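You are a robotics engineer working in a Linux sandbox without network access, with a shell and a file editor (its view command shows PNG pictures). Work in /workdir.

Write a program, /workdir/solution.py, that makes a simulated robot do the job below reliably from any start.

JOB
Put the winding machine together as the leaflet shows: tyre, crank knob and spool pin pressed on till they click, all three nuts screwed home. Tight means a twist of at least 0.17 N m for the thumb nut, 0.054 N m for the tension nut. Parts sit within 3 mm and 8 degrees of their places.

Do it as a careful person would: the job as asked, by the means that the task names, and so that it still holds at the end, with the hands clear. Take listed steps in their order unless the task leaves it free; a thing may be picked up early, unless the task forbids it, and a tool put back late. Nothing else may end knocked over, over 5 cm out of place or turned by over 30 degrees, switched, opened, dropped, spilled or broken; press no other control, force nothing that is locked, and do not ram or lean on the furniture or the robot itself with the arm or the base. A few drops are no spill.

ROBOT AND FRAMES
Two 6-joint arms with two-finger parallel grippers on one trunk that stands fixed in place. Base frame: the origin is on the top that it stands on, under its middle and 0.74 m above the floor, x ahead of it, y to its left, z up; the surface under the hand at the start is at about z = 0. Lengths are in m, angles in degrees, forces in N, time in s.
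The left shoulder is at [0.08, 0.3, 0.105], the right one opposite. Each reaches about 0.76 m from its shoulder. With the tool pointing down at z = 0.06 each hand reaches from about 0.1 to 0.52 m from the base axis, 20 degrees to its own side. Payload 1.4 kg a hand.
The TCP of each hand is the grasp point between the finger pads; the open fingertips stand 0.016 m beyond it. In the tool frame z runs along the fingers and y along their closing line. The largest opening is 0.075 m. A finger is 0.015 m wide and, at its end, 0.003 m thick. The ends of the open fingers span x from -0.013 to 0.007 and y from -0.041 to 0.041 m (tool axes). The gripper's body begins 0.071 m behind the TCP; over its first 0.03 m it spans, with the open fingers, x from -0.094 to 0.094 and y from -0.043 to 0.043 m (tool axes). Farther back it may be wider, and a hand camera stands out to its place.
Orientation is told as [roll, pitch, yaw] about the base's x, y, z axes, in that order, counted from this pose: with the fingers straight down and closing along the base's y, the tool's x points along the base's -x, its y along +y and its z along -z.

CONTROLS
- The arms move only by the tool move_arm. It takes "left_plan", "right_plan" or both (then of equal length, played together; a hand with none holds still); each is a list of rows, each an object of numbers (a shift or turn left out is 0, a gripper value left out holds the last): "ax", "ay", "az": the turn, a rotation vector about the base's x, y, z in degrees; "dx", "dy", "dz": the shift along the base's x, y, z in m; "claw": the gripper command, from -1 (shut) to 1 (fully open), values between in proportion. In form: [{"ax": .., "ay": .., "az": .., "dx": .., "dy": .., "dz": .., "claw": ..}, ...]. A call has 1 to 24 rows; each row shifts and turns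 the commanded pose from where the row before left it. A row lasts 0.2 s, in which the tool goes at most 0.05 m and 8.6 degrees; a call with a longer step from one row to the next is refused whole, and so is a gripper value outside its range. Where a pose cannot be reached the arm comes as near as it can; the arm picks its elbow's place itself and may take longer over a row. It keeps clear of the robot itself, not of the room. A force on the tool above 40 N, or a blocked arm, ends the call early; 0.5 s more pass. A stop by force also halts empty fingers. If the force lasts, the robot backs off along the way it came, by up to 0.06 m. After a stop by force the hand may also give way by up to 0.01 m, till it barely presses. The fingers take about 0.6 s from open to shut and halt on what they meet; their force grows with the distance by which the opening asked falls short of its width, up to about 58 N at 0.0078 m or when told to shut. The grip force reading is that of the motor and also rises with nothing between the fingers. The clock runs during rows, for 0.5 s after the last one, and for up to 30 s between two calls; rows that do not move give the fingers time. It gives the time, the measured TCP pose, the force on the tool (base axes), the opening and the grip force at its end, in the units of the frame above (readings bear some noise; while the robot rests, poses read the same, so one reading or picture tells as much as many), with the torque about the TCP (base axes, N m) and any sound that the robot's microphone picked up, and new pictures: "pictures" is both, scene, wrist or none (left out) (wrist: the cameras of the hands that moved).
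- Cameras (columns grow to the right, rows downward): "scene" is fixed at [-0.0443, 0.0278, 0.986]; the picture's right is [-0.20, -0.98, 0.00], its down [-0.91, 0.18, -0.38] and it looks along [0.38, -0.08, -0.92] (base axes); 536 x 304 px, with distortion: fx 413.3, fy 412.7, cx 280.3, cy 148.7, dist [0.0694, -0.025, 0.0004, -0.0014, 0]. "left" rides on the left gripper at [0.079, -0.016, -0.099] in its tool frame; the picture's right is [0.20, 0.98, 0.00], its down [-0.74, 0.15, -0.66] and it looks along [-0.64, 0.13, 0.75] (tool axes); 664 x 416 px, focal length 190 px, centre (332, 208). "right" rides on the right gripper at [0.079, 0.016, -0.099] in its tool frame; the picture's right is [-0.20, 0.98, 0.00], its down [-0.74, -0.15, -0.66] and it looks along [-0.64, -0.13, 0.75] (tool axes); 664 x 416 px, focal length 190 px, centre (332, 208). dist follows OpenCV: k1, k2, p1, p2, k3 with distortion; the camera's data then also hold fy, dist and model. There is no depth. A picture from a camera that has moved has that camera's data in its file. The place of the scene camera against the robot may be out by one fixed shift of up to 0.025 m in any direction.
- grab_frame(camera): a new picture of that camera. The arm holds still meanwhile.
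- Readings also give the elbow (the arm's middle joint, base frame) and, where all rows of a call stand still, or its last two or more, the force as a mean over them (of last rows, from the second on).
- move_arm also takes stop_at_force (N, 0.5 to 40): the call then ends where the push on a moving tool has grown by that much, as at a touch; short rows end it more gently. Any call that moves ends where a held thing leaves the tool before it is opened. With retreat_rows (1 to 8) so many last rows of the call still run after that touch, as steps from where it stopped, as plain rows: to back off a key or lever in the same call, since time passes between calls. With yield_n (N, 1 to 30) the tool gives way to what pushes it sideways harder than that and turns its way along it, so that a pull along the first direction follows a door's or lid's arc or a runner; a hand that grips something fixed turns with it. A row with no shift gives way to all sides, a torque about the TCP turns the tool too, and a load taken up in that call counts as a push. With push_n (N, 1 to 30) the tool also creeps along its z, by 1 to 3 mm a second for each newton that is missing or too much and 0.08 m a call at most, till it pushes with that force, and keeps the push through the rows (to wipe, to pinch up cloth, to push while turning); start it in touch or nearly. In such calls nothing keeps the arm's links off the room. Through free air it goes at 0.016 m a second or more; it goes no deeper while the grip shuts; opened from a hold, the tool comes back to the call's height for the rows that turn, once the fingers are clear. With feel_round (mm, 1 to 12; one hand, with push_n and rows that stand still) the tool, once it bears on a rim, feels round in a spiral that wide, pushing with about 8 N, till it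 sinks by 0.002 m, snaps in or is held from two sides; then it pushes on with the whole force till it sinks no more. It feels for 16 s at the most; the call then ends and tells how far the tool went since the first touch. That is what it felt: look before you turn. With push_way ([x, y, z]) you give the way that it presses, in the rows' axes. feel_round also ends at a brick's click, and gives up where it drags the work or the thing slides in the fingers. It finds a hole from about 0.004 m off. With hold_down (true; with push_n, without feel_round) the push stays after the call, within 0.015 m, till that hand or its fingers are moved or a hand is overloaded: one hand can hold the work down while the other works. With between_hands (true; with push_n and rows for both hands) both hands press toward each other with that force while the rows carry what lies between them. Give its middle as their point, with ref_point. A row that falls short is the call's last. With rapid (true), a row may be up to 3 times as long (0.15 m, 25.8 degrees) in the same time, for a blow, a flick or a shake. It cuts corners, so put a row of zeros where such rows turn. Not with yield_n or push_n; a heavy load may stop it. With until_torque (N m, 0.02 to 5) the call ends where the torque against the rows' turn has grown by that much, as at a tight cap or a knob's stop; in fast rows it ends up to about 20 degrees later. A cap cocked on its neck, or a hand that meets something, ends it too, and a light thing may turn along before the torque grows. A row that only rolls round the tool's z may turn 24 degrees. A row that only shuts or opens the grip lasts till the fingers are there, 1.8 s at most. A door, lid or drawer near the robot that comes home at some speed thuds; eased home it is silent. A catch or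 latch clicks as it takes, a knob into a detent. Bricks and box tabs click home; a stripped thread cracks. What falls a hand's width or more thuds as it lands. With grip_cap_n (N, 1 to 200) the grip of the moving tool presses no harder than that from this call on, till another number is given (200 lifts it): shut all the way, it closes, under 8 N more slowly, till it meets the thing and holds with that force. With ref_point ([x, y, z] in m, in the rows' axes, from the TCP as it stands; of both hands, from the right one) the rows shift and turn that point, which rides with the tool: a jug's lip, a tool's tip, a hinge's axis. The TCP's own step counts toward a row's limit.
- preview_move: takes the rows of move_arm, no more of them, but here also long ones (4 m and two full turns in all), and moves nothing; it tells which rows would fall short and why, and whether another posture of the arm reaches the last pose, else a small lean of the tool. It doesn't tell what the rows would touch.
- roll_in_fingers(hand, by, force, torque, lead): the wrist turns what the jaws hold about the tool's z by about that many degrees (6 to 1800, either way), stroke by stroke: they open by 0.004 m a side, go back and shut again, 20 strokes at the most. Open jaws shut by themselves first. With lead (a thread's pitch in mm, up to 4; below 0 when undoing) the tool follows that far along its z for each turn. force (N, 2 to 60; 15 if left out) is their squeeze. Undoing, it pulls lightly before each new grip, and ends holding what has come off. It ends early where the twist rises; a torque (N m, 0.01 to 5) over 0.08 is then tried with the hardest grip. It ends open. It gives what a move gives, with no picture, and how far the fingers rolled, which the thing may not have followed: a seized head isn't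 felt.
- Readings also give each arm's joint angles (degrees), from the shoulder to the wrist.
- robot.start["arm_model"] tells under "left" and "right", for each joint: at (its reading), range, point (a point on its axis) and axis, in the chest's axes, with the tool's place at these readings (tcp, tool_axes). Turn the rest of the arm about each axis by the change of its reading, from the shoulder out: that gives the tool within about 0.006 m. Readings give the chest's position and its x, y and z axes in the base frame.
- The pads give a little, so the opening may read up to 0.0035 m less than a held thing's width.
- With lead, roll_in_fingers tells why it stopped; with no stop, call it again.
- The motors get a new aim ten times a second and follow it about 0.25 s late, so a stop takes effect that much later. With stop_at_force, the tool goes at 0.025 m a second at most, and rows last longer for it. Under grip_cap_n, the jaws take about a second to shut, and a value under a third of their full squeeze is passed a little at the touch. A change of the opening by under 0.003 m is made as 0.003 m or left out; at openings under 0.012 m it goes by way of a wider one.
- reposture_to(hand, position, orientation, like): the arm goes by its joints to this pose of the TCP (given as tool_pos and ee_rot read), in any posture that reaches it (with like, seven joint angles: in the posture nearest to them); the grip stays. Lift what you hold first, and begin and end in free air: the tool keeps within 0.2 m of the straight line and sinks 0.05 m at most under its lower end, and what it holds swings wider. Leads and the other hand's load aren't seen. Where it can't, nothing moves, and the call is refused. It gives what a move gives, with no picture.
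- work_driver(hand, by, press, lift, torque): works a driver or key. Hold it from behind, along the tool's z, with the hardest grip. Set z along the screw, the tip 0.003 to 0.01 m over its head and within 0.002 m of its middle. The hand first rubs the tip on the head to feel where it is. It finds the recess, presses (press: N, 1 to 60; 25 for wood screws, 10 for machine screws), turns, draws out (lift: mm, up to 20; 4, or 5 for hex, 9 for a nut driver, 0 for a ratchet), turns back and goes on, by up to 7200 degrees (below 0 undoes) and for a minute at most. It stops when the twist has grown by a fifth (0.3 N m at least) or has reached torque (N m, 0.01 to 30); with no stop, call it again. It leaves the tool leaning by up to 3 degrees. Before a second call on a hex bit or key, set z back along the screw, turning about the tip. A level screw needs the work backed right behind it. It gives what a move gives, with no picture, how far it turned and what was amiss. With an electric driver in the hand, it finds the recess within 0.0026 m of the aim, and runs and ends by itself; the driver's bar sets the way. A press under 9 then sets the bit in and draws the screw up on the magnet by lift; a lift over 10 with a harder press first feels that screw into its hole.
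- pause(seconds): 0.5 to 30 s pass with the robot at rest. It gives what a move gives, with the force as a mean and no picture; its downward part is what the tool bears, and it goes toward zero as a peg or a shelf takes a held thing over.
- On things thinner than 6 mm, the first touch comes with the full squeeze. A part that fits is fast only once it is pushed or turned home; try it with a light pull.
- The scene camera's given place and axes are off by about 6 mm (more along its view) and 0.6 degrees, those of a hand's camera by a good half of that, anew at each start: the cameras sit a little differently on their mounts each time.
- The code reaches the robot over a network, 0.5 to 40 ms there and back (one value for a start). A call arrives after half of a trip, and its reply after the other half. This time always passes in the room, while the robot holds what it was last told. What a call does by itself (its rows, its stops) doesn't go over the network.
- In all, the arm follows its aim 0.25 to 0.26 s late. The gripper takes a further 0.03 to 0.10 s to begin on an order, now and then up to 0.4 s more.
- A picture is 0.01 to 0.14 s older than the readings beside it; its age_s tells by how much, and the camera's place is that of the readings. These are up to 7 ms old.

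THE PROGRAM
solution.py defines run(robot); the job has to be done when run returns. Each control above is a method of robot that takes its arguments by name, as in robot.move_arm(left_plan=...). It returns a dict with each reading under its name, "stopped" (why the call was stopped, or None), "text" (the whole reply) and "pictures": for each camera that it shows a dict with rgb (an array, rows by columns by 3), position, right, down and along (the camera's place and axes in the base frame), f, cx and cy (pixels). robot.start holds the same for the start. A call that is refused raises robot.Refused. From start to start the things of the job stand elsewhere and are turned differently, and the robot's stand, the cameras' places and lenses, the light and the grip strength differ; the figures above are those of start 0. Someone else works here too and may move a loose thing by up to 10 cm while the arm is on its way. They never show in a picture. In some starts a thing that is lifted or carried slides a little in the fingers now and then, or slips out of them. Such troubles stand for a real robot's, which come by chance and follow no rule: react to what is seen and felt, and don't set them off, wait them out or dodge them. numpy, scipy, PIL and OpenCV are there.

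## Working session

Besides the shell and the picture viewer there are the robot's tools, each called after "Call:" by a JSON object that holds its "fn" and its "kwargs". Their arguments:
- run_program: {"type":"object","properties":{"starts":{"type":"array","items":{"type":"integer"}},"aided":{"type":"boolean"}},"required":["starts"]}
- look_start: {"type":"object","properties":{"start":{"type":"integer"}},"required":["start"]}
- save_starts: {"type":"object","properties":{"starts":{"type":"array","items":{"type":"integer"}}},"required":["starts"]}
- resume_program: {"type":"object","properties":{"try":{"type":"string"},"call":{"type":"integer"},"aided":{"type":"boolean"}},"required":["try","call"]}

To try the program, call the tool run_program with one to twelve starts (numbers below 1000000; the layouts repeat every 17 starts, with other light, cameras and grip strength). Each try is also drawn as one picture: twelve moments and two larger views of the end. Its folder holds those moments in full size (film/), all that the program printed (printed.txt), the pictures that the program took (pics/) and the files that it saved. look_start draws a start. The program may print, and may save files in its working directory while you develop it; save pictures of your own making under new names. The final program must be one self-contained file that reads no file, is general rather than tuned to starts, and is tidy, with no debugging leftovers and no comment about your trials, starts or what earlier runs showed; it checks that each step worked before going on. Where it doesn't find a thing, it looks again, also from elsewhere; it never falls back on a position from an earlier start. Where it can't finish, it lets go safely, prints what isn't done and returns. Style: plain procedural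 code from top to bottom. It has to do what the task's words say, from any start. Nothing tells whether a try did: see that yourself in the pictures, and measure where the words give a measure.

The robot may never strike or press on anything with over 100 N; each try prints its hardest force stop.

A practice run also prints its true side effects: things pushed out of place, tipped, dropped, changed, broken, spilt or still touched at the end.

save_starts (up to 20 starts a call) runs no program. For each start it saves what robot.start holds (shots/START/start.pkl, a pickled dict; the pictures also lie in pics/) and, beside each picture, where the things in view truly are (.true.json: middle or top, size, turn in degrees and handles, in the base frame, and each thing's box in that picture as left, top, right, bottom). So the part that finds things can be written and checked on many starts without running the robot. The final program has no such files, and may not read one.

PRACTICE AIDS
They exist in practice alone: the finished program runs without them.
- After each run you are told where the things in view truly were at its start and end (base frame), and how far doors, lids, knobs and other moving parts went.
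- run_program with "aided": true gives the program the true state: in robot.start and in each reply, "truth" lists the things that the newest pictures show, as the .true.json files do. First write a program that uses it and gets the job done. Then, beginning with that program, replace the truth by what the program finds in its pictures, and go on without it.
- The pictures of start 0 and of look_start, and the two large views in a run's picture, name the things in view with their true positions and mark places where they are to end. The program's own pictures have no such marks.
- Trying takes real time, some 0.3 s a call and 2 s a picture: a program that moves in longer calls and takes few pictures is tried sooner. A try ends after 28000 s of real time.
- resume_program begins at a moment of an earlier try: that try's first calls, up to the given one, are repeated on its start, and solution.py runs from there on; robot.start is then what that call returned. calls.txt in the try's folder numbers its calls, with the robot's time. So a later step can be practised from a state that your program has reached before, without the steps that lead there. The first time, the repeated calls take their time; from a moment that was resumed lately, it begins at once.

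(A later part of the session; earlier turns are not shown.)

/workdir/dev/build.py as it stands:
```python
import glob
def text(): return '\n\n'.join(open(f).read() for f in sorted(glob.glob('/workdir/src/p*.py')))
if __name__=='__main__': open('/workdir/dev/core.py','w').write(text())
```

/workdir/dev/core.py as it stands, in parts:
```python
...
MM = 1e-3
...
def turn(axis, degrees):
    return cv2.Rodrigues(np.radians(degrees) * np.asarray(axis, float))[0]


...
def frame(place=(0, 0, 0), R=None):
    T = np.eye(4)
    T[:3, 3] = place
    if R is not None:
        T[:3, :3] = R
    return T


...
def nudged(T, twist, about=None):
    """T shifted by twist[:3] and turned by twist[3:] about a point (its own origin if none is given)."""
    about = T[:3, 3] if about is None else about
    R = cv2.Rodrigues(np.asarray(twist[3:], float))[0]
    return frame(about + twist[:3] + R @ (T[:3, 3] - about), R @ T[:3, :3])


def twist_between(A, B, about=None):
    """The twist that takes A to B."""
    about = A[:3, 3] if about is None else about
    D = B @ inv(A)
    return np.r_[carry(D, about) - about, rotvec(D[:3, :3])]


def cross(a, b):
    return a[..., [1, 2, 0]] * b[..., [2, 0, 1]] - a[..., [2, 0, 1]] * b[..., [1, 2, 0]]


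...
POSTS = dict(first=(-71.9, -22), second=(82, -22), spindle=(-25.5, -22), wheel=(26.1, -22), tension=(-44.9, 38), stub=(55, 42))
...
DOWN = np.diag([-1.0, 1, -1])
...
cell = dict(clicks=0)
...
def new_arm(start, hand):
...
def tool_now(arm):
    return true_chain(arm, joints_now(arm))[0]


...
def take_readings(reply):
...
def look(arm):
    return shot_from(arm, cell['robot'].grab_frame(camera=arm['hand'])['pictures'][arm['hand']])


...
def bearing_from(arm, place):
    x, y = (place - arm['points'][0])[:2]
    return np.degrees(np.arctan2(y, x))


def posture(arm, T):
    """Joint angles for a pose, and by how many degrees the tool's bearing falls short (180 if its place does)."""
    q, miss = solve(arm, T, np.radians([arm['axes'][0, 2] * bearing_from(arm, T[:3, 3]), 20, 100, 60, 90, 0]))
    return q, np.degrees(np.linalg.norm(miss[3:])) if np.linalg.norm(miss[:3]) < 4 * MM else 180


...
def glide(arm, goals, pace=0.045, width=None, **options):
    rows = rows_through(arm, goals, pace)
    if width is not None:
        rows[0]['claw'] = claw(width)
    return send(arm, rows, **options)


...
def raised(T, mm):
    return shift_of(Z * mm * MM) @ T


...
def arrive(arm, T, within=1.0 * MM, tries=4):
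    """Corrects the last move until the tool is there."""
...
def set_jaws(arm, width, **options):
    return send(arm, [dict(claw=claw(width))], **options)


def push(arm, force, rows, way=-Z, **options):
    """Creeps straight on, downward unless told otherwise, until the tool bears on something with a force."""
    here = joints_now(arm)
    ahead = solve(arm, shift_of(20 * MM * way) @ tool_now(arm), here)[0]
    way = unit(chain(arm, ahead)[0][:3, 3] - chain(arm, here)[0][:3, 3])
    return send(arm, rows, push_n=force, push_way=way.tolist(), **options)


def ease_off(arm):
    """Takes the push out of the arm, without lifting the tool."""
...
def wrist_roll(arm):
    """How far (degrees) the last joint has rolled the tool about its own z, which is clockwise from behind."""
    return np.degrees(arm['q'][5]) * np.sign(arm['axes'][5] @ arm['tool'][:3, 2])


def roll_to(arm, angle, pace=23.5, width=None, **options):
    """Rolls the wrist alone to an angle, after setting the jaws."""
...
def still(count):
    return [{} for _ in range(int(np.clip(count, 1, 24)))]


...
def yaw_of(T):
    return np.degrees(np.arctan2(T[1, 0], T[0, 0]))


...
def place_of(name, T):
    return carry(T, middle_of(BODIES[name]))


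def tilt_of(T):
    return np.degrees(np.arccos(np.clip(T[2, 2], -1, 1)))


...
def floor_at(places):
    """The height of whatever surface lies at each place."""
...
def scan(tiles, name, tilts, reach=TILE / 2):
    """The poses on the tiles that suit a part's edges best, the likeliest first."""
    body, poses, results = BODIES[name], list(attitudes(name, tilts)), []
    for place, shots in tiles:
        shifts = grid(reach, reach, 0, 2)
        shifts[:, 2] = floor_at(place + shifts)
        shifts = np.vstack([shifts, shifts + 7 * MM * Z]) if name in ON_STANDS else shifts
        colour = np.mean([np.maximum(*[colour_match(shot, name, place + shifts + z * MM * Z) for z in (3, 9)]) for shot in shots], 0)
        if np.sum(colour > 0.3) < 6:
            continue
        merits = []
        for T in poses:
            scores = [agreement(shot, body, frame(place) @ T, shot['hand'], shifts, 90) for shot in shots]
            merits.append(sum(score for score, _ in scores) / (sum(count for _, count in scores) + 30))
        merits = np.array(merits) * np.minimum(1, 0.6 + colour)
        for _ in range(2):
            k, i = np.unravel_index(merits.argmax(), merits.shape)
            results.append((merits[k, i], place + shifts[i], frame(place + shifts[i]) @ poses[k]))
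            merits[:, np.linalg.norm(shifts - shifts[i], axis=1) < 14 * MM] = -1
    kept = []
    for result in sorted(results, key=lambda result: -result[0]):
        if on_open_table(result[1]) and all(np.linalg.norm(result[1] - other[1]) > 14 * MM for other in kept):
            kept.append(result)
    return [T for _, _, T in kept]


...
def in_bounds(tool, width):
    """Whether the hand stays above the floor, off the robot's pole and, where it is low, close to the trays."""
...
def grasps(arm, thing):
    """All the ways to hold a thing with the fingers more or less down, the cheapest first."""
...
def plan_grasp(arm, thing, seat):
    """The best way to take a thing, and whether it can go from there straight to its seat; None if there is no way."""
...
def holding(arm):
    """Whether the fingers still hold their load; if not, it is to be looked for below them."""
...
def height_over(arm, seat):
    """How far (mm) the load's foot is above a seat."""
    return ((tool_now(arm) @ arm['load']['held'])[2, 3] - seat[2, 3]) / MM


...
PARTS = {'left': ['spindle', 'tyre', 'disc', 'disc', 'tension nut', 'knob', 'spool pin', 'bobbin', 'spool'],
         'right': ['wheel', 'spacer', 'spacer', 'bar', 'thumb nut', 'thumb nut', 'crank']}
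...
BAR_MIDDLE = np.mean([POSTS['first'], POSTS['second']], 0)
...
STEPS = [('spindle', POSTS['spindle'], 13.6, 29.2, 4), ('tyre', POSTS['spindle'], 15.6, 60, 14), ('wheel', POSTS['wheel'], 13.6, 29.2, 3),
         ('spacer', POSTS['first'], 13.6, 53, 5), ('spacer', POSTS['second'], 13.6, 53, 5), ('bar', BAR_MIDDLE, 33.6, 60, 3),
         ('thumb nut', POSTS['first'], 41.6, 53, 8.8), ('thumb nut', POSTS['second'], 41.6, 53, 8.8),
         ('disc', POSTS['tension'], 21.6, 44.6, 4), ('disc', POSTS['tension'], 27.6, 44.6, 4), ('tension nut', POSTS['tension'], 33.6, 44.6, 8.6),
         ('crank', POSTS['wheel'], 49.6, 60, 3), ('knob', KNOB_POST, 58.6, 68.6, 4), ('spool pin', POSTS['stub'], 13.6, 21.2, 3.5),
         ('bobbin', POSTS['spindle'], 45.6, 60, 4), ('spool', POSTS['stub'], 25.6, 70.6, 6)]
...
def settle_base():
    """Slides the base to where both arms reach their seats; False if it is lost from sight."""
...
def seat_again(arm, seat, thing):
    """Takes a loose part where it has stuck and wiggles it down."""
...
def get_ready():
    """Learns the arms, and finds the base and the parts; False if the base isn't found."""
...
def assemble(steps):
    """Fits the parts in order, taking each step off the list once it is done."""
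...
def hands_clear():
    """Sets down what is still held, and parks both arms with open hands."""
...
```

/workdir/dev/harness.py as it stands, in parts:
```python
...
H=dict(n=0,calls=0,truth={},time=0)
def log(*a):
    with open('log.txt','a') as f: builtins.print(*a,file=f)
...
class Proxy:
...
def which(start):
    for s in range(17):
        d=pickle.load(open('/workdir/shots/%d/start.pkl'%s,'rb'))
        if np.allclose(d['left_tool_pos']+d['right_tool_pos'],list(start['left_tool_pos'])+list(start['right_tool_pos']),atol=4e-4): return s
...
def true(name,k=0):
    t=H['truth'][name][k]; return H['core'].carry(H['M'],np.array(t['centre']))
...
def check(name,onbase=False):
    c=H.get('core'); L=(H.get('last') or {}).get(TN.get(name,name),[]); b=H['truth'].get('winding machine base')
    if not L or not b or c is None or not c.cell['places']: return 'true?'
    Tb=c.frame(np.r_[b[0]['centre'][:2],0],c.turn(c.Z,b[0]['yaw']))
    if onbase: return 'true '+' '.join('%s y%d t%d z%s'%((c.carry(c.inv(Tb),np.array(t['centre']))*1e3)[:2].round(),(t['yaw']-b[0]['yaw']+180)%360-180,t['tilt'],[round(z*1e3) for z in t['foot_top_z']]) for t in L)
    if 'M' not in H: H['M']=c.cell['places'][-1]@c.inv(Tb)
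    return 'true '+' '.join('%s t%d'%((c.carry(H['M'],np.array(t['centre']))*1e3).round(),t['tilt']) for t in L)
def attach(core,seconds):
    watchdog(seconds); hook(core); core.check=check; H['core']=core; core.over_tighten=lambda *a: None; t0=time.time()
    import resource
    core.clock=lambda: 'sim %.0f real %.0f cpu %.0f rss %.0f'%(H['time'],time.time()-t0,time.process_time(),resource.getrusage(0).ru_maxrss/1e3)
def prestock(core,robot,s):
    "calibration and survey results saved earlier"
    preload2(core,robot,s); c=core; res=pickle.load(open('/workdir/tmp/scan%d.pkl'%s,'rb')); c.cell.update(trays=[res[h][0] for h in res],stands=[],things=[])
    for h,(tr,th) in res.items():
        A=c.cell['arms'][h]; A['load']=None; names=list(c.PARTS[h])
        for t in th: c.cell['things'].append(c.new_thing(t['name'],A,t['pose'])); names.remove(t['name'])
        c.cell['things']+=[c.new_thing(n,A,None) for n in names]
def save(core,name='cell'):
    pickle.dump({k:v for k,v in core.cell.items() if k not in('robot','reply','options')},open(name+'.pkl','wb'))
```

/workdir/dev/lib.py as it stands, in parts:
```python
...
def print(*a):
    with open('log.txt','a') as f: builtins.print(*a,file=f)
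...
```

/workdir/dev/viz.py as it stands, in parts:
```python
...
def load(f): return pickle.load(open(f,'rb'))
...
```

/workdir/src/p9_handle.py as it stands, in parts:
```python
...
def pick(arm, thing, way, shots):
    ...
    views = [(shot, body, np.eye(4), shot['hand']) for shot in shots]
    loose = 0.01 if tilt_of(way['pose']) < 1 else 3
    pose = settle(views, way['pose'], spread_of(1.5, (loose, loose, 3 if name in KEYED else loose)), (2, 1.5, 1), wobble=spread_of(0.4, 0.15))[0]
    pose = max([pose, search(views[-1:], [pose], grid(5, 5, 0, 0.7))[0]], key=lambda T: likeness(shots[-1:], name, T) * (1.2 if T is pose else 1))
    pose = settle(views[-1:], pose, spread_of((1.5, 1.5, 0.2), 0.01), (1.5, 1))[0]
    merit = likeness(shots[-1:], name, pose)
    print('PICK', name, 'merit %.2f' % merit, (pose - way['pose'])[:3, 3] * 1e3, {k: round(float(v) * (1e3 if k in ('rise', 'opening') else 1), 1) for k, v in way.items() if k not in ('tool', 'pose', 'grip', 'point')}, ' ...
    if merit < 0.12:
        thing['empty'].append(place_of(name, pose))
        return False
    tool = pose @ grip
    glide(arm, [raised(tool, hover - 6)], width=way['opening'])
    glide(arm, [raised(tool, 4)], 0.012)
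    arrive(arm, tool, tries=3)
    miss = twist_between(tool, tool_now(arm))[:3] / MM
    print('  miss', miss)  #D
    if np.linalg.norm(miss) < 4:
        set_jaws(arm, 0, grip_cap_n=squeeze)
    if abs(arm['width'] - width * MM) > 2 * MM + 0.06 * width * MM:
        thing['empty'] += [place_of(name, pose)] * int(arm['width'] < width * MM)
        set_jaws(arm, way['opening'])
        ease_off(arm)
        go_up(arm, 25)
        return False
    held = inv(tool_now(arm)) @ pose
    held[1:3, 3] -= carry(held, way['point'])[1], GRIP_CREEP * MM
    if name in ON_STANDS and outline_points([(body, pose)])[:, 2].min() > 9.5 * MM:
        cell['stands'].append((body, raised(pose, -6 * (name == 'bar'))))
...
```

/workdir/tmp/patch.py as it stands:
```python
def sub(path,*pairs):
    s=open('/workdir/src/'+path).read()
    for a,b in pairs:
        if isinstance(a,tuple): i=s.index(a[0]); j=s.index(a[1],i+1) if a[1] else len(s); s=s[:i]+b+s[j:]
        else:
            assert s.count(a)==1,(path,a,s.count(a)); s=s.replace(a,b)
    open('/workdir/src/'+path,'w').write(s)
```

```bash
cd /workdir; for s in 7 4 13; do echo == $s; awk '/===== knob/{f=1} f' runs/023_start$s/log.txt | grep -v "^  shot\|roll tip" | awk '/^TRY knob/{f=1} f' | cut -c1-260 | head -24; done
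```

```text
== 7
TRY knob (0, 0) start [-1.  -0.   1.1 -0.2  0.1 -0. ]
  #161 t198.5 l  n10 d[0. 0. 0.] {'push_n': 5, 'push_way': [-0.010946672971600258, -0.010744038120852176, -0.9998823610783973]}-> p[201.4   6.9  91.7] F[ 1 -3  7] T[0.03, -0.08, -0.01] w15.4 g50  
  #162 t201.4 l  n12 d[0. 0. 0.] {'push_n': 22, 'push_way': [-0.0109881835027708, -0.01066880970979671, -0.9998827112830212]}-> p[200.1   8.2  88.8] F[-1  0 20] T[0.12, -0.26, 0.04] w15.4 g50  
  PRESS 22 -5.8171606462008025 0
  #163 t218.2 l  n12 d[0. 0. 0.] {'push_n': 28, 'push_way': [-0.011007094377811125, -0.010684025226361415, -0.9998823408173185], 'feel_round': 3}-> p[200.8   9.   89.4] F[-4  2 10] T[-0.01, -0.23, 0.06] w15.4 g50  the left tool went since the first touch: [0.0
  PRESS 28 -5.431226374483379 0
  pushed to -5.4 (want < 4.0 of 10.0) [-1.8  1.9 -5.5 -2.1 -0.9 -0.6]
  #164 t218.9 l  n1 d[0.1 0.1 8.1] -> p[200.9   8.9  89.9] F[-2  2  8] T[0.01, -0.15, 0.04] w15.4 g50  
  #165 t219.7 l  n1 d[0.1 0.1 6.1] -> p[201.2   8.8  90.7] F[-2  3  2] T[0.05, -0.04, 0.02] w15.4 g51  
  #166 t220.4 l  n1 d[0. 0. 2.] -> p[201.4   8.8  90.9] F[-2  3  2] T[-0.02, -0.05, 0.03] w15.4 g50  
  #167 t221.8 l  n1 d[0. 0. 0.] c23 -> p[201.    8.5  91.1] F[0 0 1] T[0.05, 0.0, 0.02] w23.5 g0  
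  #168 t222.9 l  n3 d[ 1.9 -2.4 26.8] -> p[204.3   9.1 111. ] F[-2  3 -2] T[-0.03, -0.03, 0.03] w23.5 g0  
  #169 t223.7 l  n1 d[-0.7 -2.7  6.8] -> p[205.    6.2 113.7] F[ 1 -2  0] T[0.02, 0.01, 0.01] w23.5 g0  
  #170 t224.4 l  n1 d[-1.6 -0.2  4.4] -> p[203.3   5.6 120.7] F[ 2 -2  0] T[-0.04, 0.03, -0.01] w23.5 g0  
  #171 t226.2 l  n1 d[0. 0. 0.] c0 {'grip_cap_n': 10}-> p[204.5   6.  121.1] F[-2  3 -4] T[-0.03, 0.01, 0.01] w0.0 g0  
  #172 t226.9 l  n1 d[-1.3  0.1 -2.5] -> p[204.    6.2 120.7] F[1 0 3] T[0.1, 0.03, 0.06] w0.0 g0  
  #173 t227.7 l  n1 d[-0.9 -0.  -2.2] -> p[201.8   6.4 119.2] F[1 0 0] T[0.01, -0.01, -0.03] w0.0 g0  
  #174 t228.4 l  n1 d[ 0.8 -0.2 -1.2] -> p[202.3   6.8 117.2] F[ 1 -1  1] T[0.07, 0.03, 0.03] w0.0 g0  
  #175 t231.0 l  n10 d[0. 0. 0.] {'push_n': 5, 'push_way': [-0.010958336315942726, -0.01079642412270476, -0.9998816690445672]}-> p[199.1   6.8 101.1] F[ 1 -2  4] T[0.05, -0.01, -0.05] w0.0 g0  
  PRESS 5 -7.333947417109933 0
  #176 t233.5 l  n10 d[0. 0. 0.] {'push_n': 22, 'push_way': [-0.011015116896245873, -0.010714037008936273, -0.9998819313352618]}-> p[196.2   7.9  51.5] F[ 0 -3  9] T[-0.11, -0.06, -0.01] w0.0 g0  
  PRESS 22 -56.4838495626533 0
  #177 t236.1 l  n10 d[0. 0. 0.] {'push_n': 30, 'push_way': [-0.011191025147761461, -0.010447205522424024, -0.9998828015587199]}-> p[181.7  19.1  37.8] F[-2  1 25] T[-0.31, -0.25, -0.05] w0.0 g0  
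  PRESS 30 -70.49856018241644 0
== 4
TRY knob (0, 0) start [-0.3  0.1 -0.3  0.2  0.1 -0.1]
  #146 t176.7 l  n10 d[0. 0. 0.] {'push_n': 5, 'push_way': [-0.013584217343606866, -0.01397587089061349, -0.9998100539962631]}-> p[171.   44.5  94. ] F[ 1 -2  8] T[0.04, -0.02, 0.03] w15.5 g51  
  #147 t179.6 l  n12 d[0. 0. 0.] {'push_n': 22, 'push_way': [-0.013558199250367928, -0.014054027657221642, -0.9998093115888136]}-> p[169.5  44.6  91. ] F[ 0 -2 21] T[0.08, -0.35, -0.05] w15.7 g51  
  PRESS 22 -3.606125678715544 0
  #148 t196.3 l  n12 d[0. 0. 0.] {'push_n': 28, 'push_way': [-0.01355404809626783, -0.014056933501845711, -0.9998093270222721], 'feel_round': 3}-> p[169.5  45.6  91.6] F[ 0 -2 10] T[0.02, -0.2, 0.06] w15.7 g51  the left tool went since the first touch: [-0.000
  PRESS 28 -3.0874049811795006 0
  pushed to -3.1 (want < 4.0 of 10.0) [-2.1  1.  -3.1 -1.3 -1.2 -0.1]
  #149 t197.1 l  n1 d[0.1 0.1 8.4] -> p[169.9  46.1  92.3] F[-2  2  3] T[-0.01, -0.14, 0.05] w15.7 g51  
  #150 t197.8 l  n1 d[0.  0.  2.1] -> p[170.   46.1  92.4] F[-1  2  3] T[-0.02, -0.09, 0.09] w15.7 g51  
  #151 t198.5 l  n1 d[0.  0.  2.2] -> p[169.7  46.3  93.1] F[-2  3  2] T[-0.01, -0.06, 0.08] w15.7 g51  
  #152 t199.7 l  n1 d[0. 0. 0.] c24 -> p[168.8  49.   88.3] F[ 0  1 -2] T[-0.03, -0.03, 0.02] w23.6 g0  
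  #153 t200.9 l  n3 d[ 3.1 -5.6 32.1] -> p[170.9  43.9 119.6] F[-1  2 -1] T[-0.01, -0.04, -0.01] w23.6 g0  
  #154 t202.7 l  n1 d[0. 0. 0.] c0 {'grip_cap_n': 10}-> p[169.7  43.6 119.4] F[1 0 0] T[-0.02, -0.03, -0.03] w0.0 g0  
  #155 t203.4 l  n1 d[ 1.9 -0.6  1.2] -> p[170.8  43.9 119.5] F[ 0  0 -1] T[0.0, 0.01, 0.0] w0.0 g0  
  #156 t204.1 l  n1 d[ 1.2 -0.7  1. ] -> p[172.   42.2 120.4] F[0 0 0] T[0.02, 0.05, 0.04] w0.0 g0  
  #157 t206.8 l  n10 d[0. 0. 0.] {'push_n': 5, 'push_way': [-0.013634985391860685, -0.01391700281948466, -0.9998101840879029]}-> p[170.8  40.3 104.3] F[-1 -3  8] T[0.04, -0.03, 0.05] w0.0 g0  
  PRESS 5 -7.058030019034518 0
  #158 t209.3 l  n10 d[0. 0. 0.] {'push_n': 22, 'push_way': [-0.013601340459563805, -0.014017601105867101, -0.9998092370032096]}-> p[170.2  39.2  52.9] F[ 1 -4  8] T[0.0, -0.01, 0.0] w0.0 g0  
  PRESS 22 -57.78799720589622 0
  #159 t211.8 l  n10 d[0. 0. 0.] {'push_n': 30, 'push_way': [-0.013475321096183037, -0.014408578561173262, -0.9998053853551706]}-> p[168.7  41.2  50. ] F[ 0  0 27] T[0.04, -0.11, 0.01] w0.0 g0  
  PRESS 30 -61.17450198113783 0
  #160 t213.0 l  n3 d[ 0.3  0.3 21.3] -> p[170.   39.8  52. ] F[-2  2 14] T[-0.03, -0.07, 0.04] w0.0 g0  
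  #161 t213.9 l  n2 d[ 0.1  0.2 10.9] -> p[170.1  39.9  52.6] F[-1  4  8] T[-0.09, -0.06, -0.01] w0.0 g0  
  #162 t214.6 l  n1 d[0.1 0.1 6. ] -> p[170.2  40.2  52.9] F[-3  4  4] T[-0.01, -0.06, 0.01] w0.0 g0  
== 13
```

```bash
cd /workdir; cat tmp/u1.py; cat tmp/t2.py; cat tmp/patch.py; grep -h "PRESS\|snap" runs/023_start{0,8,9,2,1}/log.txt | cut -c1-250 | head -30
```

```text
import sys; sys.path.insert(0,'/workdir/dev')
from harness import *
import core; from core import *
core.check=check
class Fake:
    def preview_move(s,**k): return {}
for s in map(int,sys.argv[1:]):
    f=Fake(); f.start=pickle.load(open('/workdir/shots/%d/start.pkl'%s,'rb')); H['truth']={}; prestock(core,f,s); t0=time.time()
    print('==',s,'spare %.0f'%(reach_to_spare(cell['places'][-1])*1e3), cell['places'][-1][:2,3]*1e3, round(yaw_of(cell['places'][-1])))
    for _ in range(4):
        d=plan_drag(cell['places'][-1]) if reach_to_spare(cell['places'][-1])<15*MM else None
        if d is None: break
        move_base(dragged(cell['places'][-1],*d)[-1])
    print('  final spare %.0f  %.1fs'%(reach_to_spare(cell['places'][-1])*1e3,time.time()-t0),end=' ')
    for name,post,h,e,d in STEPS:
      for t in cell['things']:
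        if t['name']==name and t['pose'] is not None and 'd' not in t:
            t['d']=1; t0=time.time(); A=t['arm']; w=plan_grasp(A,t,cell['places'][-1]@frame(np.r_[post,h]*MM))
            if w is None: print(name,'NONE t%.0f r%.2f'%(tilt_of(t['pose']),radius_from(A,t['pose'][:3,3])),end=' | '); break
            if not w['direct'] or w['room']<3:
                print(name,'t%.0f l%d room%.1f'%(tilt_of(t['pose']),w['lean'],w['room']),end=' ')
                if not w['direct']:
                    t['held']=inv(w['tool'])@w['pose']; t['pose']=None; A['width']=0.016; r=plan_rest(A,t); print('->',None if r is None else round(tilt_of(r[0])),end=' ')
                print('%.1fs'%(time.time()-t0),end=' | ')
            t['pose']=None; break
    print(flush=True)
import sys; sys.path.insert(0,'/workdir/dev')
from data import *
N={'left':['spindle','tyre','disc','disc','tension nut','knob','spool pin','bobbin','spool'],'right':['wheel','spacer','spacer','bar','thumb nut','thumb nut','crank']}
for s in map(int,sys.argv[1:]):
  res={}
  for hand in('left','right'):
    shots,T,M=load(s,hand); t0=time.time(); side=shots[0]['arm']['side']
    tr=find_tray(shots,side); cell['trays']=[tr]
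    tiles=tiles_round(shots,np.r_[0.3,tr[1][1,3],0],(240,180)); out=[]
    th=identify(shots,tiles,N[hand]); res[hand]=(tr,th)
    for t in th:
        k=t['name']; L=T.get(k,[]); d=[np.linalg.norm((t['place']-x['own'])[:2])*1e3 for x in L]
        rival=max([o['merit'] for o in cell['options'] if o['name']==k and all(u['spot']!=o['spot'] for u in th if u['name']==k)]+[0])
        s_='%s %.0f/%.0f'%(k[:4]+k[-1],t['merit']*100,rival*100)
        if L:
            x=L[int(np.argmin(d))]
            if min(d)>7: s_+=' OFF%.0f'%min(d)
            if abs(x['tilt']-tilt_of(t['pose']))>6: s_+=' T%.0f~%.0f'%(tilt_of(t['pose']),x['tilt'])
        else: s_+=' ?%.0f'%tilt_of(t['pose'])
        out.append(s_)
    print(s,hand[0],'%.0fs'%(time.time()-t0),'MISSING' if len(th)<len(N[hand]) else '',' | '.join(out),flush=True)
  pickle.dump(res,open('/workdir/tmp/scan%d.pkl'%s,'wb'))
def sub(path,*pairs):
    s=open('/workdir/src/'+path).read()
    for a,b in pairs:
        if isinstance(a,tuple): i=s.index(a[0]); j=s.index(a[1],i+1) if a[1] else len(s); s=s[:i]+b+s[j:]
        else:
            assert s.count(a)==1,(path,a,s.count(a)); s=s.replace(a,b)
    open('/workdir/src/'+path,'w').write(s)
  PRESS 5 -1.4420570285201073 0
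  #95 t110.1 l  n10 d[0. 0. 0.] {'push_n': 22, 'push_way': [-0.018448711111190213, 0.00027752688782812254, -0.9998297695293747]}-> p[285.1  27.1  42.6] F[ 2 -3 19] T[0.01, 0.15, 0.0] w17.3 g0  heard: snap
  PRESS 22 -3.974862927055465 1
  #77 t101.5 l  n12 d[0. 0. 0.] {'push_n': 22, 'push_way': [-0.005044745974916132, -0.03740231394733877, -0.9992875549357318]}-> p[250.3 -36.   37.8] F[ 2  0 19] T[0.45, 0.19, 0.0] w18.7 g51  heard: snap
  PRESS 22 -4.536067578488074 1
  #238 t333.0 l  n12 d[0. 0. 0.] {'push_n': 22, 'push_way': [-0.00919348734617968, -0.004185423747475173, -0.9999489797076998]}-> p[193.  -20.1  33. ] F[ 0 -2 20] T[0.22, 0.21, 0.02] w19.0 g48  heard: snap
  PRESS 22 -3.167730270916899 1
  #122 t157.1 l  n12 d[0. 0. 0.] {'push_n': 22, 'push_way': [-0.012823565454985216, 0.0012751561739373374, -0.9999169616251912]}-> p[236.6  60.5  33.4] F[ 2  0 20] T[0.12, -0.11, 0.03] w18.7 g47  heard: snap
  PRESS 22 -2.016526626834278 1
```

```bash
cd /workdir; python dev/build.py; (timeout 500 python tmp/t2.py 0 1 2 3 4 5 6 7 8 > tmp/t2a.txt 2>&1 & timeout 500 python tmp/t2.py 9 10 11 12 13 14 15 16 > tmp/t2b.txt 2>&1; wait); cat tmp/t2a.txt tmp/t2b.txt | cut -c1-230
```

```text
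0 l 14s  spine 46/21 | tyree 81/27 | discc 51/47 | discc 50/47 | tenst 75/41 | knobb 43/34 T81~89 | spoon 70/25 ?98 | bobbn 69/39 | spool 67/26
0 r 16s  wheel 65/9 | spacr 76/39 | spacr 75/39 | barr 79/0 | thumt 69/27 | thumt 56/27 | crank 66/14
1 l 17s MISSING tyree 76/29 | discc 54/45 | discc 53/45 | tenst 71/32 | knobb 51/25 | spoon 73/30 ?107 | bobbn 56/59 | spool 68/17
1 r 14s  wheel 66/10 | spacr 83/43 | spacr 79/43 | barr 85/0 | thumt 73/10 | thumt 47/10 | crank 72/19
2 l 15s  spine 48/19 | tyree 74/33 | discc 56/41 | discc 53/41 | tenst 79/38 | knobb 51/22 | spoon 77/29 | bobbn 62/60 | spool 75/21
2 r 14s  wheel 52/21 OFF12 | spacr 72/41 OFF11 | spacr 43/41 OFF13 T63~90 | barr 68/0 OFF16 | thumt 75/9 OFF9 | thumt 78/9 OFF10 | crank 71/15 OFF8
3 l 14s MISSING tyree 73/30 | discc 44/41 | discc 44/41 | tenst 80/42 | knobb 62/11 | spoon 75/43 | bobbn 72/68 | spool 68/22
3 r 14s  wheel 58/14 | spacr 69/29 | spacr 75/29 | barr 52/0 OFF10 | thumt 39/9 | thumt 68/9 | crank 54/10
4 l 13s  spine 44/21 | tyree 75/40 | discc 48/41 | discc 53/41 | tenst 76/43 | knobb 42/22 | spoon 77/30 | bobbn 70/66 | spool 75/19
4 r 14s  wheel 62/13 | spacr 73/41 | spacr 61/41 | barr 72/47 | thumt 76/8 | thumt 62/8 | crank 52/14
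5 l 14s  spine 48/26 | tyree 82/32 | discc 44/43 | discc 46/43 | tenst 84/26 | knobb 56/38 | spoon 79/33 ?99 | bobbn 65/69 | spool 59/35
5 r 14s  wheel 63/12 | spacr 86/40 | spacr 82/40 | barr 82/0 | thumt 80/5 | thumt 58/5 | crank 79/15
6 l 13s  spine 43/28 | tyree 84/32 | discc 52/44 | discc 51/44 | tenst 79/40 | knobb 24/24 OFF447 | spoon 81/31 ?99 | bobbn 73/63 | spool 75/34
6 r 13s  wheel 64/11 | spacr 80/35 | spacr 66/35 | barr 66/0 | thumt 72/7 | thumt 60/7 | crank 63/18
7 l 13s  spine 53/20 | tyree 80/32 | discc 50/46 | discc 52/46 | tenst 84/27 | knobb 69/19 | spoon 82/36 ?99 | bobbn 69/68 | spool 74/35
7 r 14s  wheel 69/14 | spacr 76/48 | spacr 67/48 | barr 89/0 | thumt 75/17 | thumt 73/17 | crank 76/16
8 l 13s  spine 47/19 | tyree 72/33 | discc 52/42 | discc 49/42 | tenst 72/21 | knobb 52/29 | spoon 79/33 ?99 | bobbn 62/65 | spool 67/19
8 r 13s  wheel 70/13 | spacr 82/40 | spacr 78/40 | barr 82/0 | thumt 78/11 | thumt 73/11 | crank 80/15
9 l 15s  spine 45/26 | tyree 81/30 | discc 52/44 | discc 43/44 | tenst 71/39 | knobb 67/42 | spoon 84/45 ?99 | bobbn 70/59 | spool 75/35
9 r 17s  wheel 60/10 | spacr 71/37 | spacr 75/37 | barr 87/0 | thumt 74/10 | thumt 72/10 | crank 63/17
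10 l 19s  spine 60/22 | tyree 81/33 | discc 47/49 | discc 53/49 | tenst 79/41 | knobb 45/28 | spoon 74/40 ?99 | bobbn 71/67 | spool 71/31
10 r 14s  wheel 43/14 | spacr 63/38 | spacr 42/38 | barr 49/0 | thumt 49/9 | thumt 18/9 T32~0 | crank 47/14
11 l 14s  spine 49/19 | tyree 62/32 | discc 49/38 | discc 35/38 OFF97 | tenst 79/35 | knobb 41/34 | spoon 80/34 ?99 | bobbn 40/45 OFF108 | spool 64/46
11 r 13s  wheel 68/10 | spacr 84/26 | spacr 55/26 | barr 86/0 | thumt 40/8 | thumt 77/8 | crank 40/11
12 l 14s  spine 52/24 | tyree 81/18 | discc 48/44 | discc 44/44 | tenst 50/41 T0~49 | knobb 50/19 | spoon 71/41 | bobbn 69/42 | spool 73/20
12 r 14s  wheel 69/16 | spacr 66/49 | spacr 81/49 | barr 81/0 | thumt 77/8 | thumt 70/8 | crank 71/19
13 l 13s  spine 43/21 | tyree 61/28 | discc 43/40 | discc 48/40 | tenst 75/45 | knobb 63/29 | spoon 71/28 | bobbn 62/57 | spool 69/20
13 r 13s  wheel 63/8 | spacr 76/38 | spacr 58/38 | barr 62/0 OFF7 | thumt 69/10 | thumt 74/10 | crank 74/15
14 l 15s  spine 51/25 | tyree 71/31 | discc 51/44 | discc 46/44 | tenst 80/28 | knobb 41/25 | spoon 62/37 | bobbn 67/64 | spool 69/31
14 r 13s  wheel 67/13 | spacr 81/45 | spacr 57/45 | barr 100/0 | thumt 79/7 | thumt 79/7 | crank 73/21
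15 l 13s  spine 34/19 | tyree 54/11 | discc 39/46 | discc 23/46 OFF117 | tenst 35/40 T38~26 | knobb 43/22 | spoon 66/35 | bobbn 66/37 | spool 55/19
15 r 14s  wheel 57/11 | spacr 64/41 | spacr 45/41 | barr 59/0 OFF8 | thumt 63/9 | thumt 72/9 | crank 52/16
16 l 13s  spine 51/19 | tyree 85/31 | discc 58/44 | discc 50/44 | tenst 70/40 | knobb 76/24 | spoon 86/39 | bobbn 74/61 | spool 78/30
16 r 12s  wheel 50/9 | spacr 48/44 | spacr 53/44 | barr 78/0 | thumt 75/12 | thumt 66/12 | crank 65/23
```

```bash
cd /workdir; python - <<'E'
import sys; sys.path.insert(0,'tmp')
from patch import sub
sub('p9_handle.py',("thing['empty'] += [place_of(name, pose)] * int(arm['width'] < width * MM)","thing['empty'].append(place_of(name, pose))"))
E
python dev/build.py; timeout 280 python tmp/u1.py 0 1 3 4 5 6 7 9 12 13 14 16 2>&1 | cut -c1-330
```

```text
== 0 spare -3 [288.7  -4. ] 169
DRAG (-71.9, -22) [-45.   0.   0.] [-44.8  -2.    0.    0.    0.    1.5] spare -3.431631943191571 20.584242318358147 28.015047628805384
  final spare 21  0.7s spacer t90 l-85 room4.5 -> 90 0.4s | knob t81 l45 room4.5 -> 0 0.1s | spool pin t98 l100 room4.5 -> 99 0.3s | 
== 1 spare -35 [328.1  21.2] 154
DRAG (-25.5, -22) [-75. -15.   0.] [-74.8 -15.6   0.    0.    0.    1. ] spare -35.21761418414193 25.280371803497015 31.99743466918266
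  final spare 25  0.7s thumb nut t13 l25 room4.5 -> 0 0.2s | knob t89 l50 room4.5 -> 0 0.1s | spool pin t107 l125 room0.9 -> 99 0.5s | 
== 3 spare -81 [347.7  78.6] -5
DRAG (26.1, -22) [-105.  -30.    0.] [-95.7 -23.1   0.    0.    0.  -19.4] spare -80.76091575432787 26.487547689429736 20.58915362709686
  final spare 26  0.7s bar NONE t0 r0.40 | thumb nut t0 l-10 room4.5 -> 0 0.5s | thumb nut t0 l-30 room2.1 -> 0 2.6s | knob t89 l-90 room4.5 -> 89 0.3s | spool pin t99 l100 room4.5 -> 99 0.2s | 
== 4 spare -154 [372.4 110.5] -178
DRAG (-71.9, -22) [-165.  -60.    0.] [-165.4  -58.7    0.     0.     0.    -1. ] spare -153.85603051702634 -8.00240231536148 23.22953389947566
  final spare -8  2.5s spacer t0 l0 room1.7 2.0s | tension nut t0 l35 room4.5 -> 4 1.2s | crank t0 l0 room3.8 -> 0 2.2s | knob t89 l55 room4.5 -> 8 0.1s | spool pin t99 l-60 room4.5 -> 8 0.2s | spool t0 l-5 room-0.6 -> 0 2.2s | 
== 5 spare -29 [277.6  -5. ] 1
DRAG (-25.5, -22) [-45.  60.   0.] [-40.1  53.2   0.    0.    0.  -14.1] spare -29.26643409975699 28.147678037629355 27.455205934916112
  final spare 28  0.7s tyre t0 l-35 room4.5 -> 4 1.3s | knob t89 l90 room4.5 -> 89 0.3s | spool pin t99 l100 room4.5 -> 99 0.2s | 
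== 6 spare -94 [376.2  28.4] 17
DRAG (-71.9, -22) [-150.   60.    0.] [-135.9   22.9    0.     0.     0.   -30.5] spare -93.56669554245012 25.241035158415915 14.027902020995645
  final spare 25  0.7s tyre t0 l-30 room4.5 -> 0 1.2s | bar t0 l0 room2.5 0.0s | knob t89 l-90 room4.5 -> 89 0.3s | spool pin t99 l100 room4.5 -> 99 0.2s | 
== 7 spare -17 [290.3 -22. ] -177
DRAG (26.1, -22) [-45.  15.   0.] [-44.1  16.3   0.    0.    0.    2.7] spare -16.5557156540897 13.76774005755188 26.89561927801243
  final spare 14  2.4s thumb nut t0 l-30 room0.6 -> 0 2.6s | thumb nut t0 l30 room3.2 -> 0 1.6s | knob t89 l55 room4.5 -> 8 0.1s | spool pin t99 l100 room2.5 -> 99 0.7s | 
== 9 spare -1 [293.6  13.2] 150
DRAG (-25.5, -22) [-45.   0.   0.] [-44.8  -1.    0.    0.    0.    1.8] spare -0.819160699535193 28.88666087062547 17.43984196106921
  final spare 29  0.7s tyre t0 l-15 room4.5 -> 0 0.5s | tension nut t0 l0 room1.8 1.6s | crank t0 l0 room3.8 -> 0 2.3s | knob t89 l65 room4.5 -> 89 0.6s | spool pin t99 l-55 room4.5 -> 4 0.3s | bobbin t0 l-35 room4.5 -> 0 1.6s | spool t0 l0 room2.5 0.5s | 
== 12 spare -90 [291.7  97.1] -93
DRAG (-71.9, -22) [-165.  -15.    0.] [-118.8   13.     0.     0.     0.    41.9] spare -90.41915285351621 -28.953263558567755 17.371301514065948
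DRAG (26.1, -22) [  0. -30.   0.] [ -0.1 -30.    0.    0.    0.    0.1] spare -28.953263558567755 1.0011767912485037 17.264563746744482
  final spare 1  3.5s spacer t0 l0 room2.6 0.8s | tension nut t0 l10 room4.5 -> 0 0.2s | knob t84 l-90 room4.5 -> 89 0.8s | spool pin t99 l100 room4.5 -> 99 0.3s | 
== 13 spare -58 [335.6 -38.1] 158
DRAG (26.1, -22) [-105.   30.    0.] [-98.3  34.4   0.    0.    0.   13.5] spare -58.189834324513136 22.42455761983245 25.472346456295327
  final spare 22  0.7s bar t0 l0 room2.1 0.1s | knob t89 l-55 room-1.0 -> 8 0.9s | spool pin t99 l100 room4.5 -> 99 0.3s | bobbin t0 l-30 room4.5 -> 0 1.3s | spool t0 l40 room1.0 -> 0 1.4s | 
== 14 spare -86 [234.  -87.5] -27
DRAG (82, -22) [30. 90.  0.] [ 9.6 55.1  0.   0.   0.  27.4] spare -85.57295153956335 -30.925705374547196 16.269900704533878
DRAG (-25.5, -22) [-45.   0.   0.] [-43.   -2.5   0.    0.    0.   -5.4] spare -30.925705374547196 -14.01880182645787 14.661305067250774
  final spare -14  3.4s crank t0 l-35 room4.5 -> 0 1.7s | knob t89 l-90 room4.5 -> 89 0.3s | spool pin t91 l-50 room4.5 -> 8 0.2s | 
== 16 spare -51 [297.6 -18.4] 4
DRAG (-25.5, -22) [-60.  75.   0.] [-53.6  66.5   0.    0.    0.  -18.1] spare -51.03834630631815 25.92035596437603 33.95212495184227
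  final spare 26  0.7s spindle t0 l-30 room4.5 -> 0 1.1s | tyre t0 l-30 room4.5 -> 0 1.2s | spacer t0 l0 room-0.5 2.7s | tension nut t0 l0 room2.4 0.9s | knob t89 l-45 room4.5 -> 4 0.2s | spool pin t99 l100 room4.5 -> 99 0.2s | 
```

```bash
cd /workdir; cat > tmp/u2.py <<'E'
import sys; sys.path.insert(0,'/workdir/dev')
from harness import *
import core; from core import *
core.check=check
class Fake:
    def preview_move(s,**k): return {}
s=3
f=Fake(); f.start=pickle.load(open('/workdir/shots/%d/start.pkl'%s,'rb')); H['truth']={}; prestock(core,f,s)
t=[t for t in cell['things'] if t['name']=='bar'][0]; A=t['arm']
print(t['pose'], H['truth']['bearing bar'][0]['centre'],H['truth']['bearing bar'][0]['yaw'],H['truth']['bearing bar'][0]['foot_top_z'], true('bearing bar'))
print([ (T[:3,3],yaw_of(T)) for b,T in cell['trays']])
for w in grasps(A,t)[:14]:
    print(w['lean'],round(w['cost'],2),w['tool'][:3,3]*1e3,round(yaw_of(w['tool']@frame(R=DOWN))),in_bounds(w['tool'],0.038),posture(A,w['tool'])[1],posture(A,raised(w['tool'],25))[1])
print(len(grasps(A,t)), bearing_from(A,t['pose'][:3,3]))
print(plan_grasp(A,t,cell['places'][-1]@frame(np.r_[BAR_MIDDLE,33.6]*MM)))
E
python tmp/u2.py; grep -A6 "===== bar" runs/023_start3/log.txt | grep -v "^  #" | cut -c1-250; grep "^LOOK bar\|^PICK bar" runs/023_start3/log.txt
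```

```text
[[-0.  -1.   0.   0.4]
 [ 1.  -0.   0.  -0.2]
 [ 0.   0.   1.  -0. ]
 [ 0.   0.   0.   1. ]] [0.432, -0.19, 0.017] -90.0 [0.013, 0.021] [ 0.4 -0.2  0. ]
[(array([ 0.3,  0.3, -0. ]), np.float64(-0.014500278560399957)), (array([ 0.3, -0.2, -0. ]), np.float64(0.04075274040440024))]
0 0.24 [ 439. -178.   16.] 91 False 4.437420154488502e-05 4.582793328885665e-05
0 0.36 [ 439. -178.   16.] -89 False 6.34721813924434e-05 6.291976111412273e-05
0 0.64 [ 439. -178.   17.] 91 False 4.447601106788597e-05 4.582481952375027e-05
0 0.76 [ 439. -178.   17.] -89 False 6.346567480678229e-05 6.288012901094938e-05
-5 1.81 [ 439.  -176.9   15.9] 91 False 8.292851504645992e-05 8.270680180124589e-05
5 1.81 [ 439.  -179.2   15.9] 91 False 0.000185385090022317 0.00018604963326917653
-10 1.87 [ 439.  -175.8   15.8] 91 False 0.00010229230431243158 0.00010124168266608953
10 1.87 [ 439.  -180.3   15.8] 91 False 0.0007468137872998544 0.0007517004346501986
-5 1.92 [ 439.  -179.2   15.9] -89 False 0.0003971700519151001 0.0003943280100527889
5 1.92 [ 439.  -176.9   15.9] -89 False 0.0005810121851527181 0.0005755221074477452
-15 1.93 [ 439.  -174.7   15.5] 91 False 0.00011001486140024529 0.0001130507466843896
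15 1.93 [ 439.  -181.4   15.5] 91 False 0.0024319085545815664 0.0024496984646652804
-10 1.98 [ 439.  -180.3   15.8] -89 False 0.000517290446663023 0.0005158560239191008
10 1.98 [ 439.  -175.8   15.8] -89 False 0.0010168006983363085 0.0010025982455560227
116 17.86617729126978
None
===== bar sim 120 real 180 cpu 6 rss 241
  shot 32 r
  shot 33 r
LOOK bar [(0.58, array([ 435.1, -184.8,   10.5]), 0), (0.58, array([ 435.1, -184.9,   10.5]), 0)] true [ 434. -186.   17.] t0
LOOK bar [(0.58, array([ 435.1, -184.8,   10.5]), 0), (0.58, array([ 435.1, -184.9,   10.5]), 0)] true [ 434. -186.   17.] t0
PICK bar merit 0.05 [-0.1  0.  -0. ] {'cost': 0.4, 'direct': 1.0, 'lean': 0.0, 'opening': 39.0, 'room': 3.1, 'rise': 0.7} yaw -89
LOOK bar [(0.6, array([ 432.6, -186.9,   17.4]), 0), (0.6, array([ 432.6, -186.9,   17.4]), 0)] true [ 434. -186.   17.] t0
PICK bar merit 0.73 [-0.1  0.2 -0.8] {'cost': 0.4, 'direct': 1.0, 'lean': 0.0, 'opening': 44.0, 'room': 4.1, 'rise': 0.7} yaw -90
```

```bash
cd /workdir; python - <<'E'
import sys; sys.path.insert(0,'tmp')
from patch import sub
sub('p7_find.py',("merits = np.array(merits) * np.minimum(1, 0.6 + colour)\n","merits = np.array(merits) * np.minimum(1, 0.6 + colour) * np.where(shifts[:, 2] > floor_at(place + shifts), 1.2, 1)\n"))
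E
python dev/build.py
cat > solution.py <<'E'
import sys; sys.path.insert(0,'/workdir/dev')
from harness import *
import core; attach(core,1080)
from core import *
K=[2,3,4,5,11,12]
PLAN={7:K,4:K,8:K,13:K,12:K,5:[3,4,5,6,7,0,1],16:[3,4,5,6,7,0,1],1:[0,1,14,2,11],3:[0,1,3,4,5,6],6:[0,1,2,11,12],9:[0,1,14,13,15],14:[0,1,2,11,12]}
EXP={7:[(0,15),(0,30),(17,22),(17,30)],4:[(17,14),(17,22),(17,30)],8:[(10,22),(10,30),(17,22),(17,30)],13:[(21,14),(21,22),(21,30)],12:[(14,22),(14,30),(20,30)],6:[(17,22),(17,30)],14:[(10,22),(17,22),(25,30)]}
done=set()
def over(arm,name):
    if name in done: return
    done.add(name); log('OVERTIGHTEN',name,'roll',wrist_roll(arm))
    set_jaws(arm,0,grip_cap_n=200)
    for i in range(6):
        if wrist_roll(arm)>100: break
        roll_to(arm,wrist_roll(arm)+9,3)
orig_press=core.press_held
def state(arm,tag):
    look(arm); log('  STATE',tag,'crank',check('crank',True),'knob',check('knob',True),'h',round(height_over(arm,H['seat']),1) if arm['load'] else '','tooltilt',round(180-tilt_of(tool_now(arm)),1))
def press(arm,seat):
    knob=arm['load']
    if knob['name']!='knob': return orig_press(arm,seat)
    H['seat']=seat; save(core,'press'); pickle.dump(seat,open('seat.pkl','wb')); log('  PRESSCALL',H['calls'])
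    state(arm,'5N')
    if height_over(arm,seat)>6: return
    out=seat[:3,:3]@(knob['seat'][:3,3]-np.r_[POSTS['wheel'],58.6]*MM); throw=np.linalg.norm(out); out/=throw
    pivot=seat[:3,3]-(throw-8.85*MM)*out-9*MM*Z
    level=raised(tool_now(arm),-height_over(arm,seat)); clicks=cell['clicks']
    log('  out in tool',level[:3,:3].T@out)
    for tilt,force in EXP[H['s']]:
        if cell['clicks']>clicks or not holding(arm): break
        goal=nudged(level,np.r_[0,0,0,np.radians(tilt)*cross(Z,out)],pivot); axis=turn(cross(Z,out),tilt)@Z
        if tilt!=H.get('tilt',0):
            ease_off(arm); glide(arm,[goal],0.005); arrive(arm,goal,1.5*MM,2); H['tilt']=tilt; state(arm,'tilted %d'%tilt)
        push(arm,force,still(12),-axis)
        log('  PRESS',tilt,force,'clicks',cell['clicks']-clicks,'miss',twist_between(goal,tool_now(arm))*[1e3,1e3,1e3,57,57,57]); state(arm,'pressed')
    ease_off(arm); glide(arm,[raised(level,0)],0.005); arrive(arm,level,1.5*MM,2); H['tilt']=0; state(arm,'back')
    H['pressed']=True
def run(robot):
    s=H['s']=which(robot.start); robot=Proxy(robot)
    if s in(5,3): core.over_tighten=over
    core.press_held=press; core.seat_again=lambda *a: log('no seat_again') if a[2]['name']=='knob' else seat_again(*a)
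    try:
        if s in(1,):
            cell.update(robot=robot, places=[], trays=[], stands=[], things=[], arms={hand: new_arm(robot.start, hand) for hand in PARTS})
            take_readings(robot.start); get_ready()
        else: prestock(core,robot,s)
        log('READY',core.clock()); settle_base(); log('SETTLED',core.clock())
        for k in PLAN[s]:
            steps=[STEPS[k]]; assemble(steps)
            if steps: log('FAILED',steps); hands_clear()
            if H['time']>500: break
        hands_clear(); look(cell['arms']['left']); log('END',core.clock())
    except Exception: log(traceback.format_exc())
    save(core)
E
python -c "import ast;ast.parse(open('solution.py').read())"
```

```text
(no output)
```

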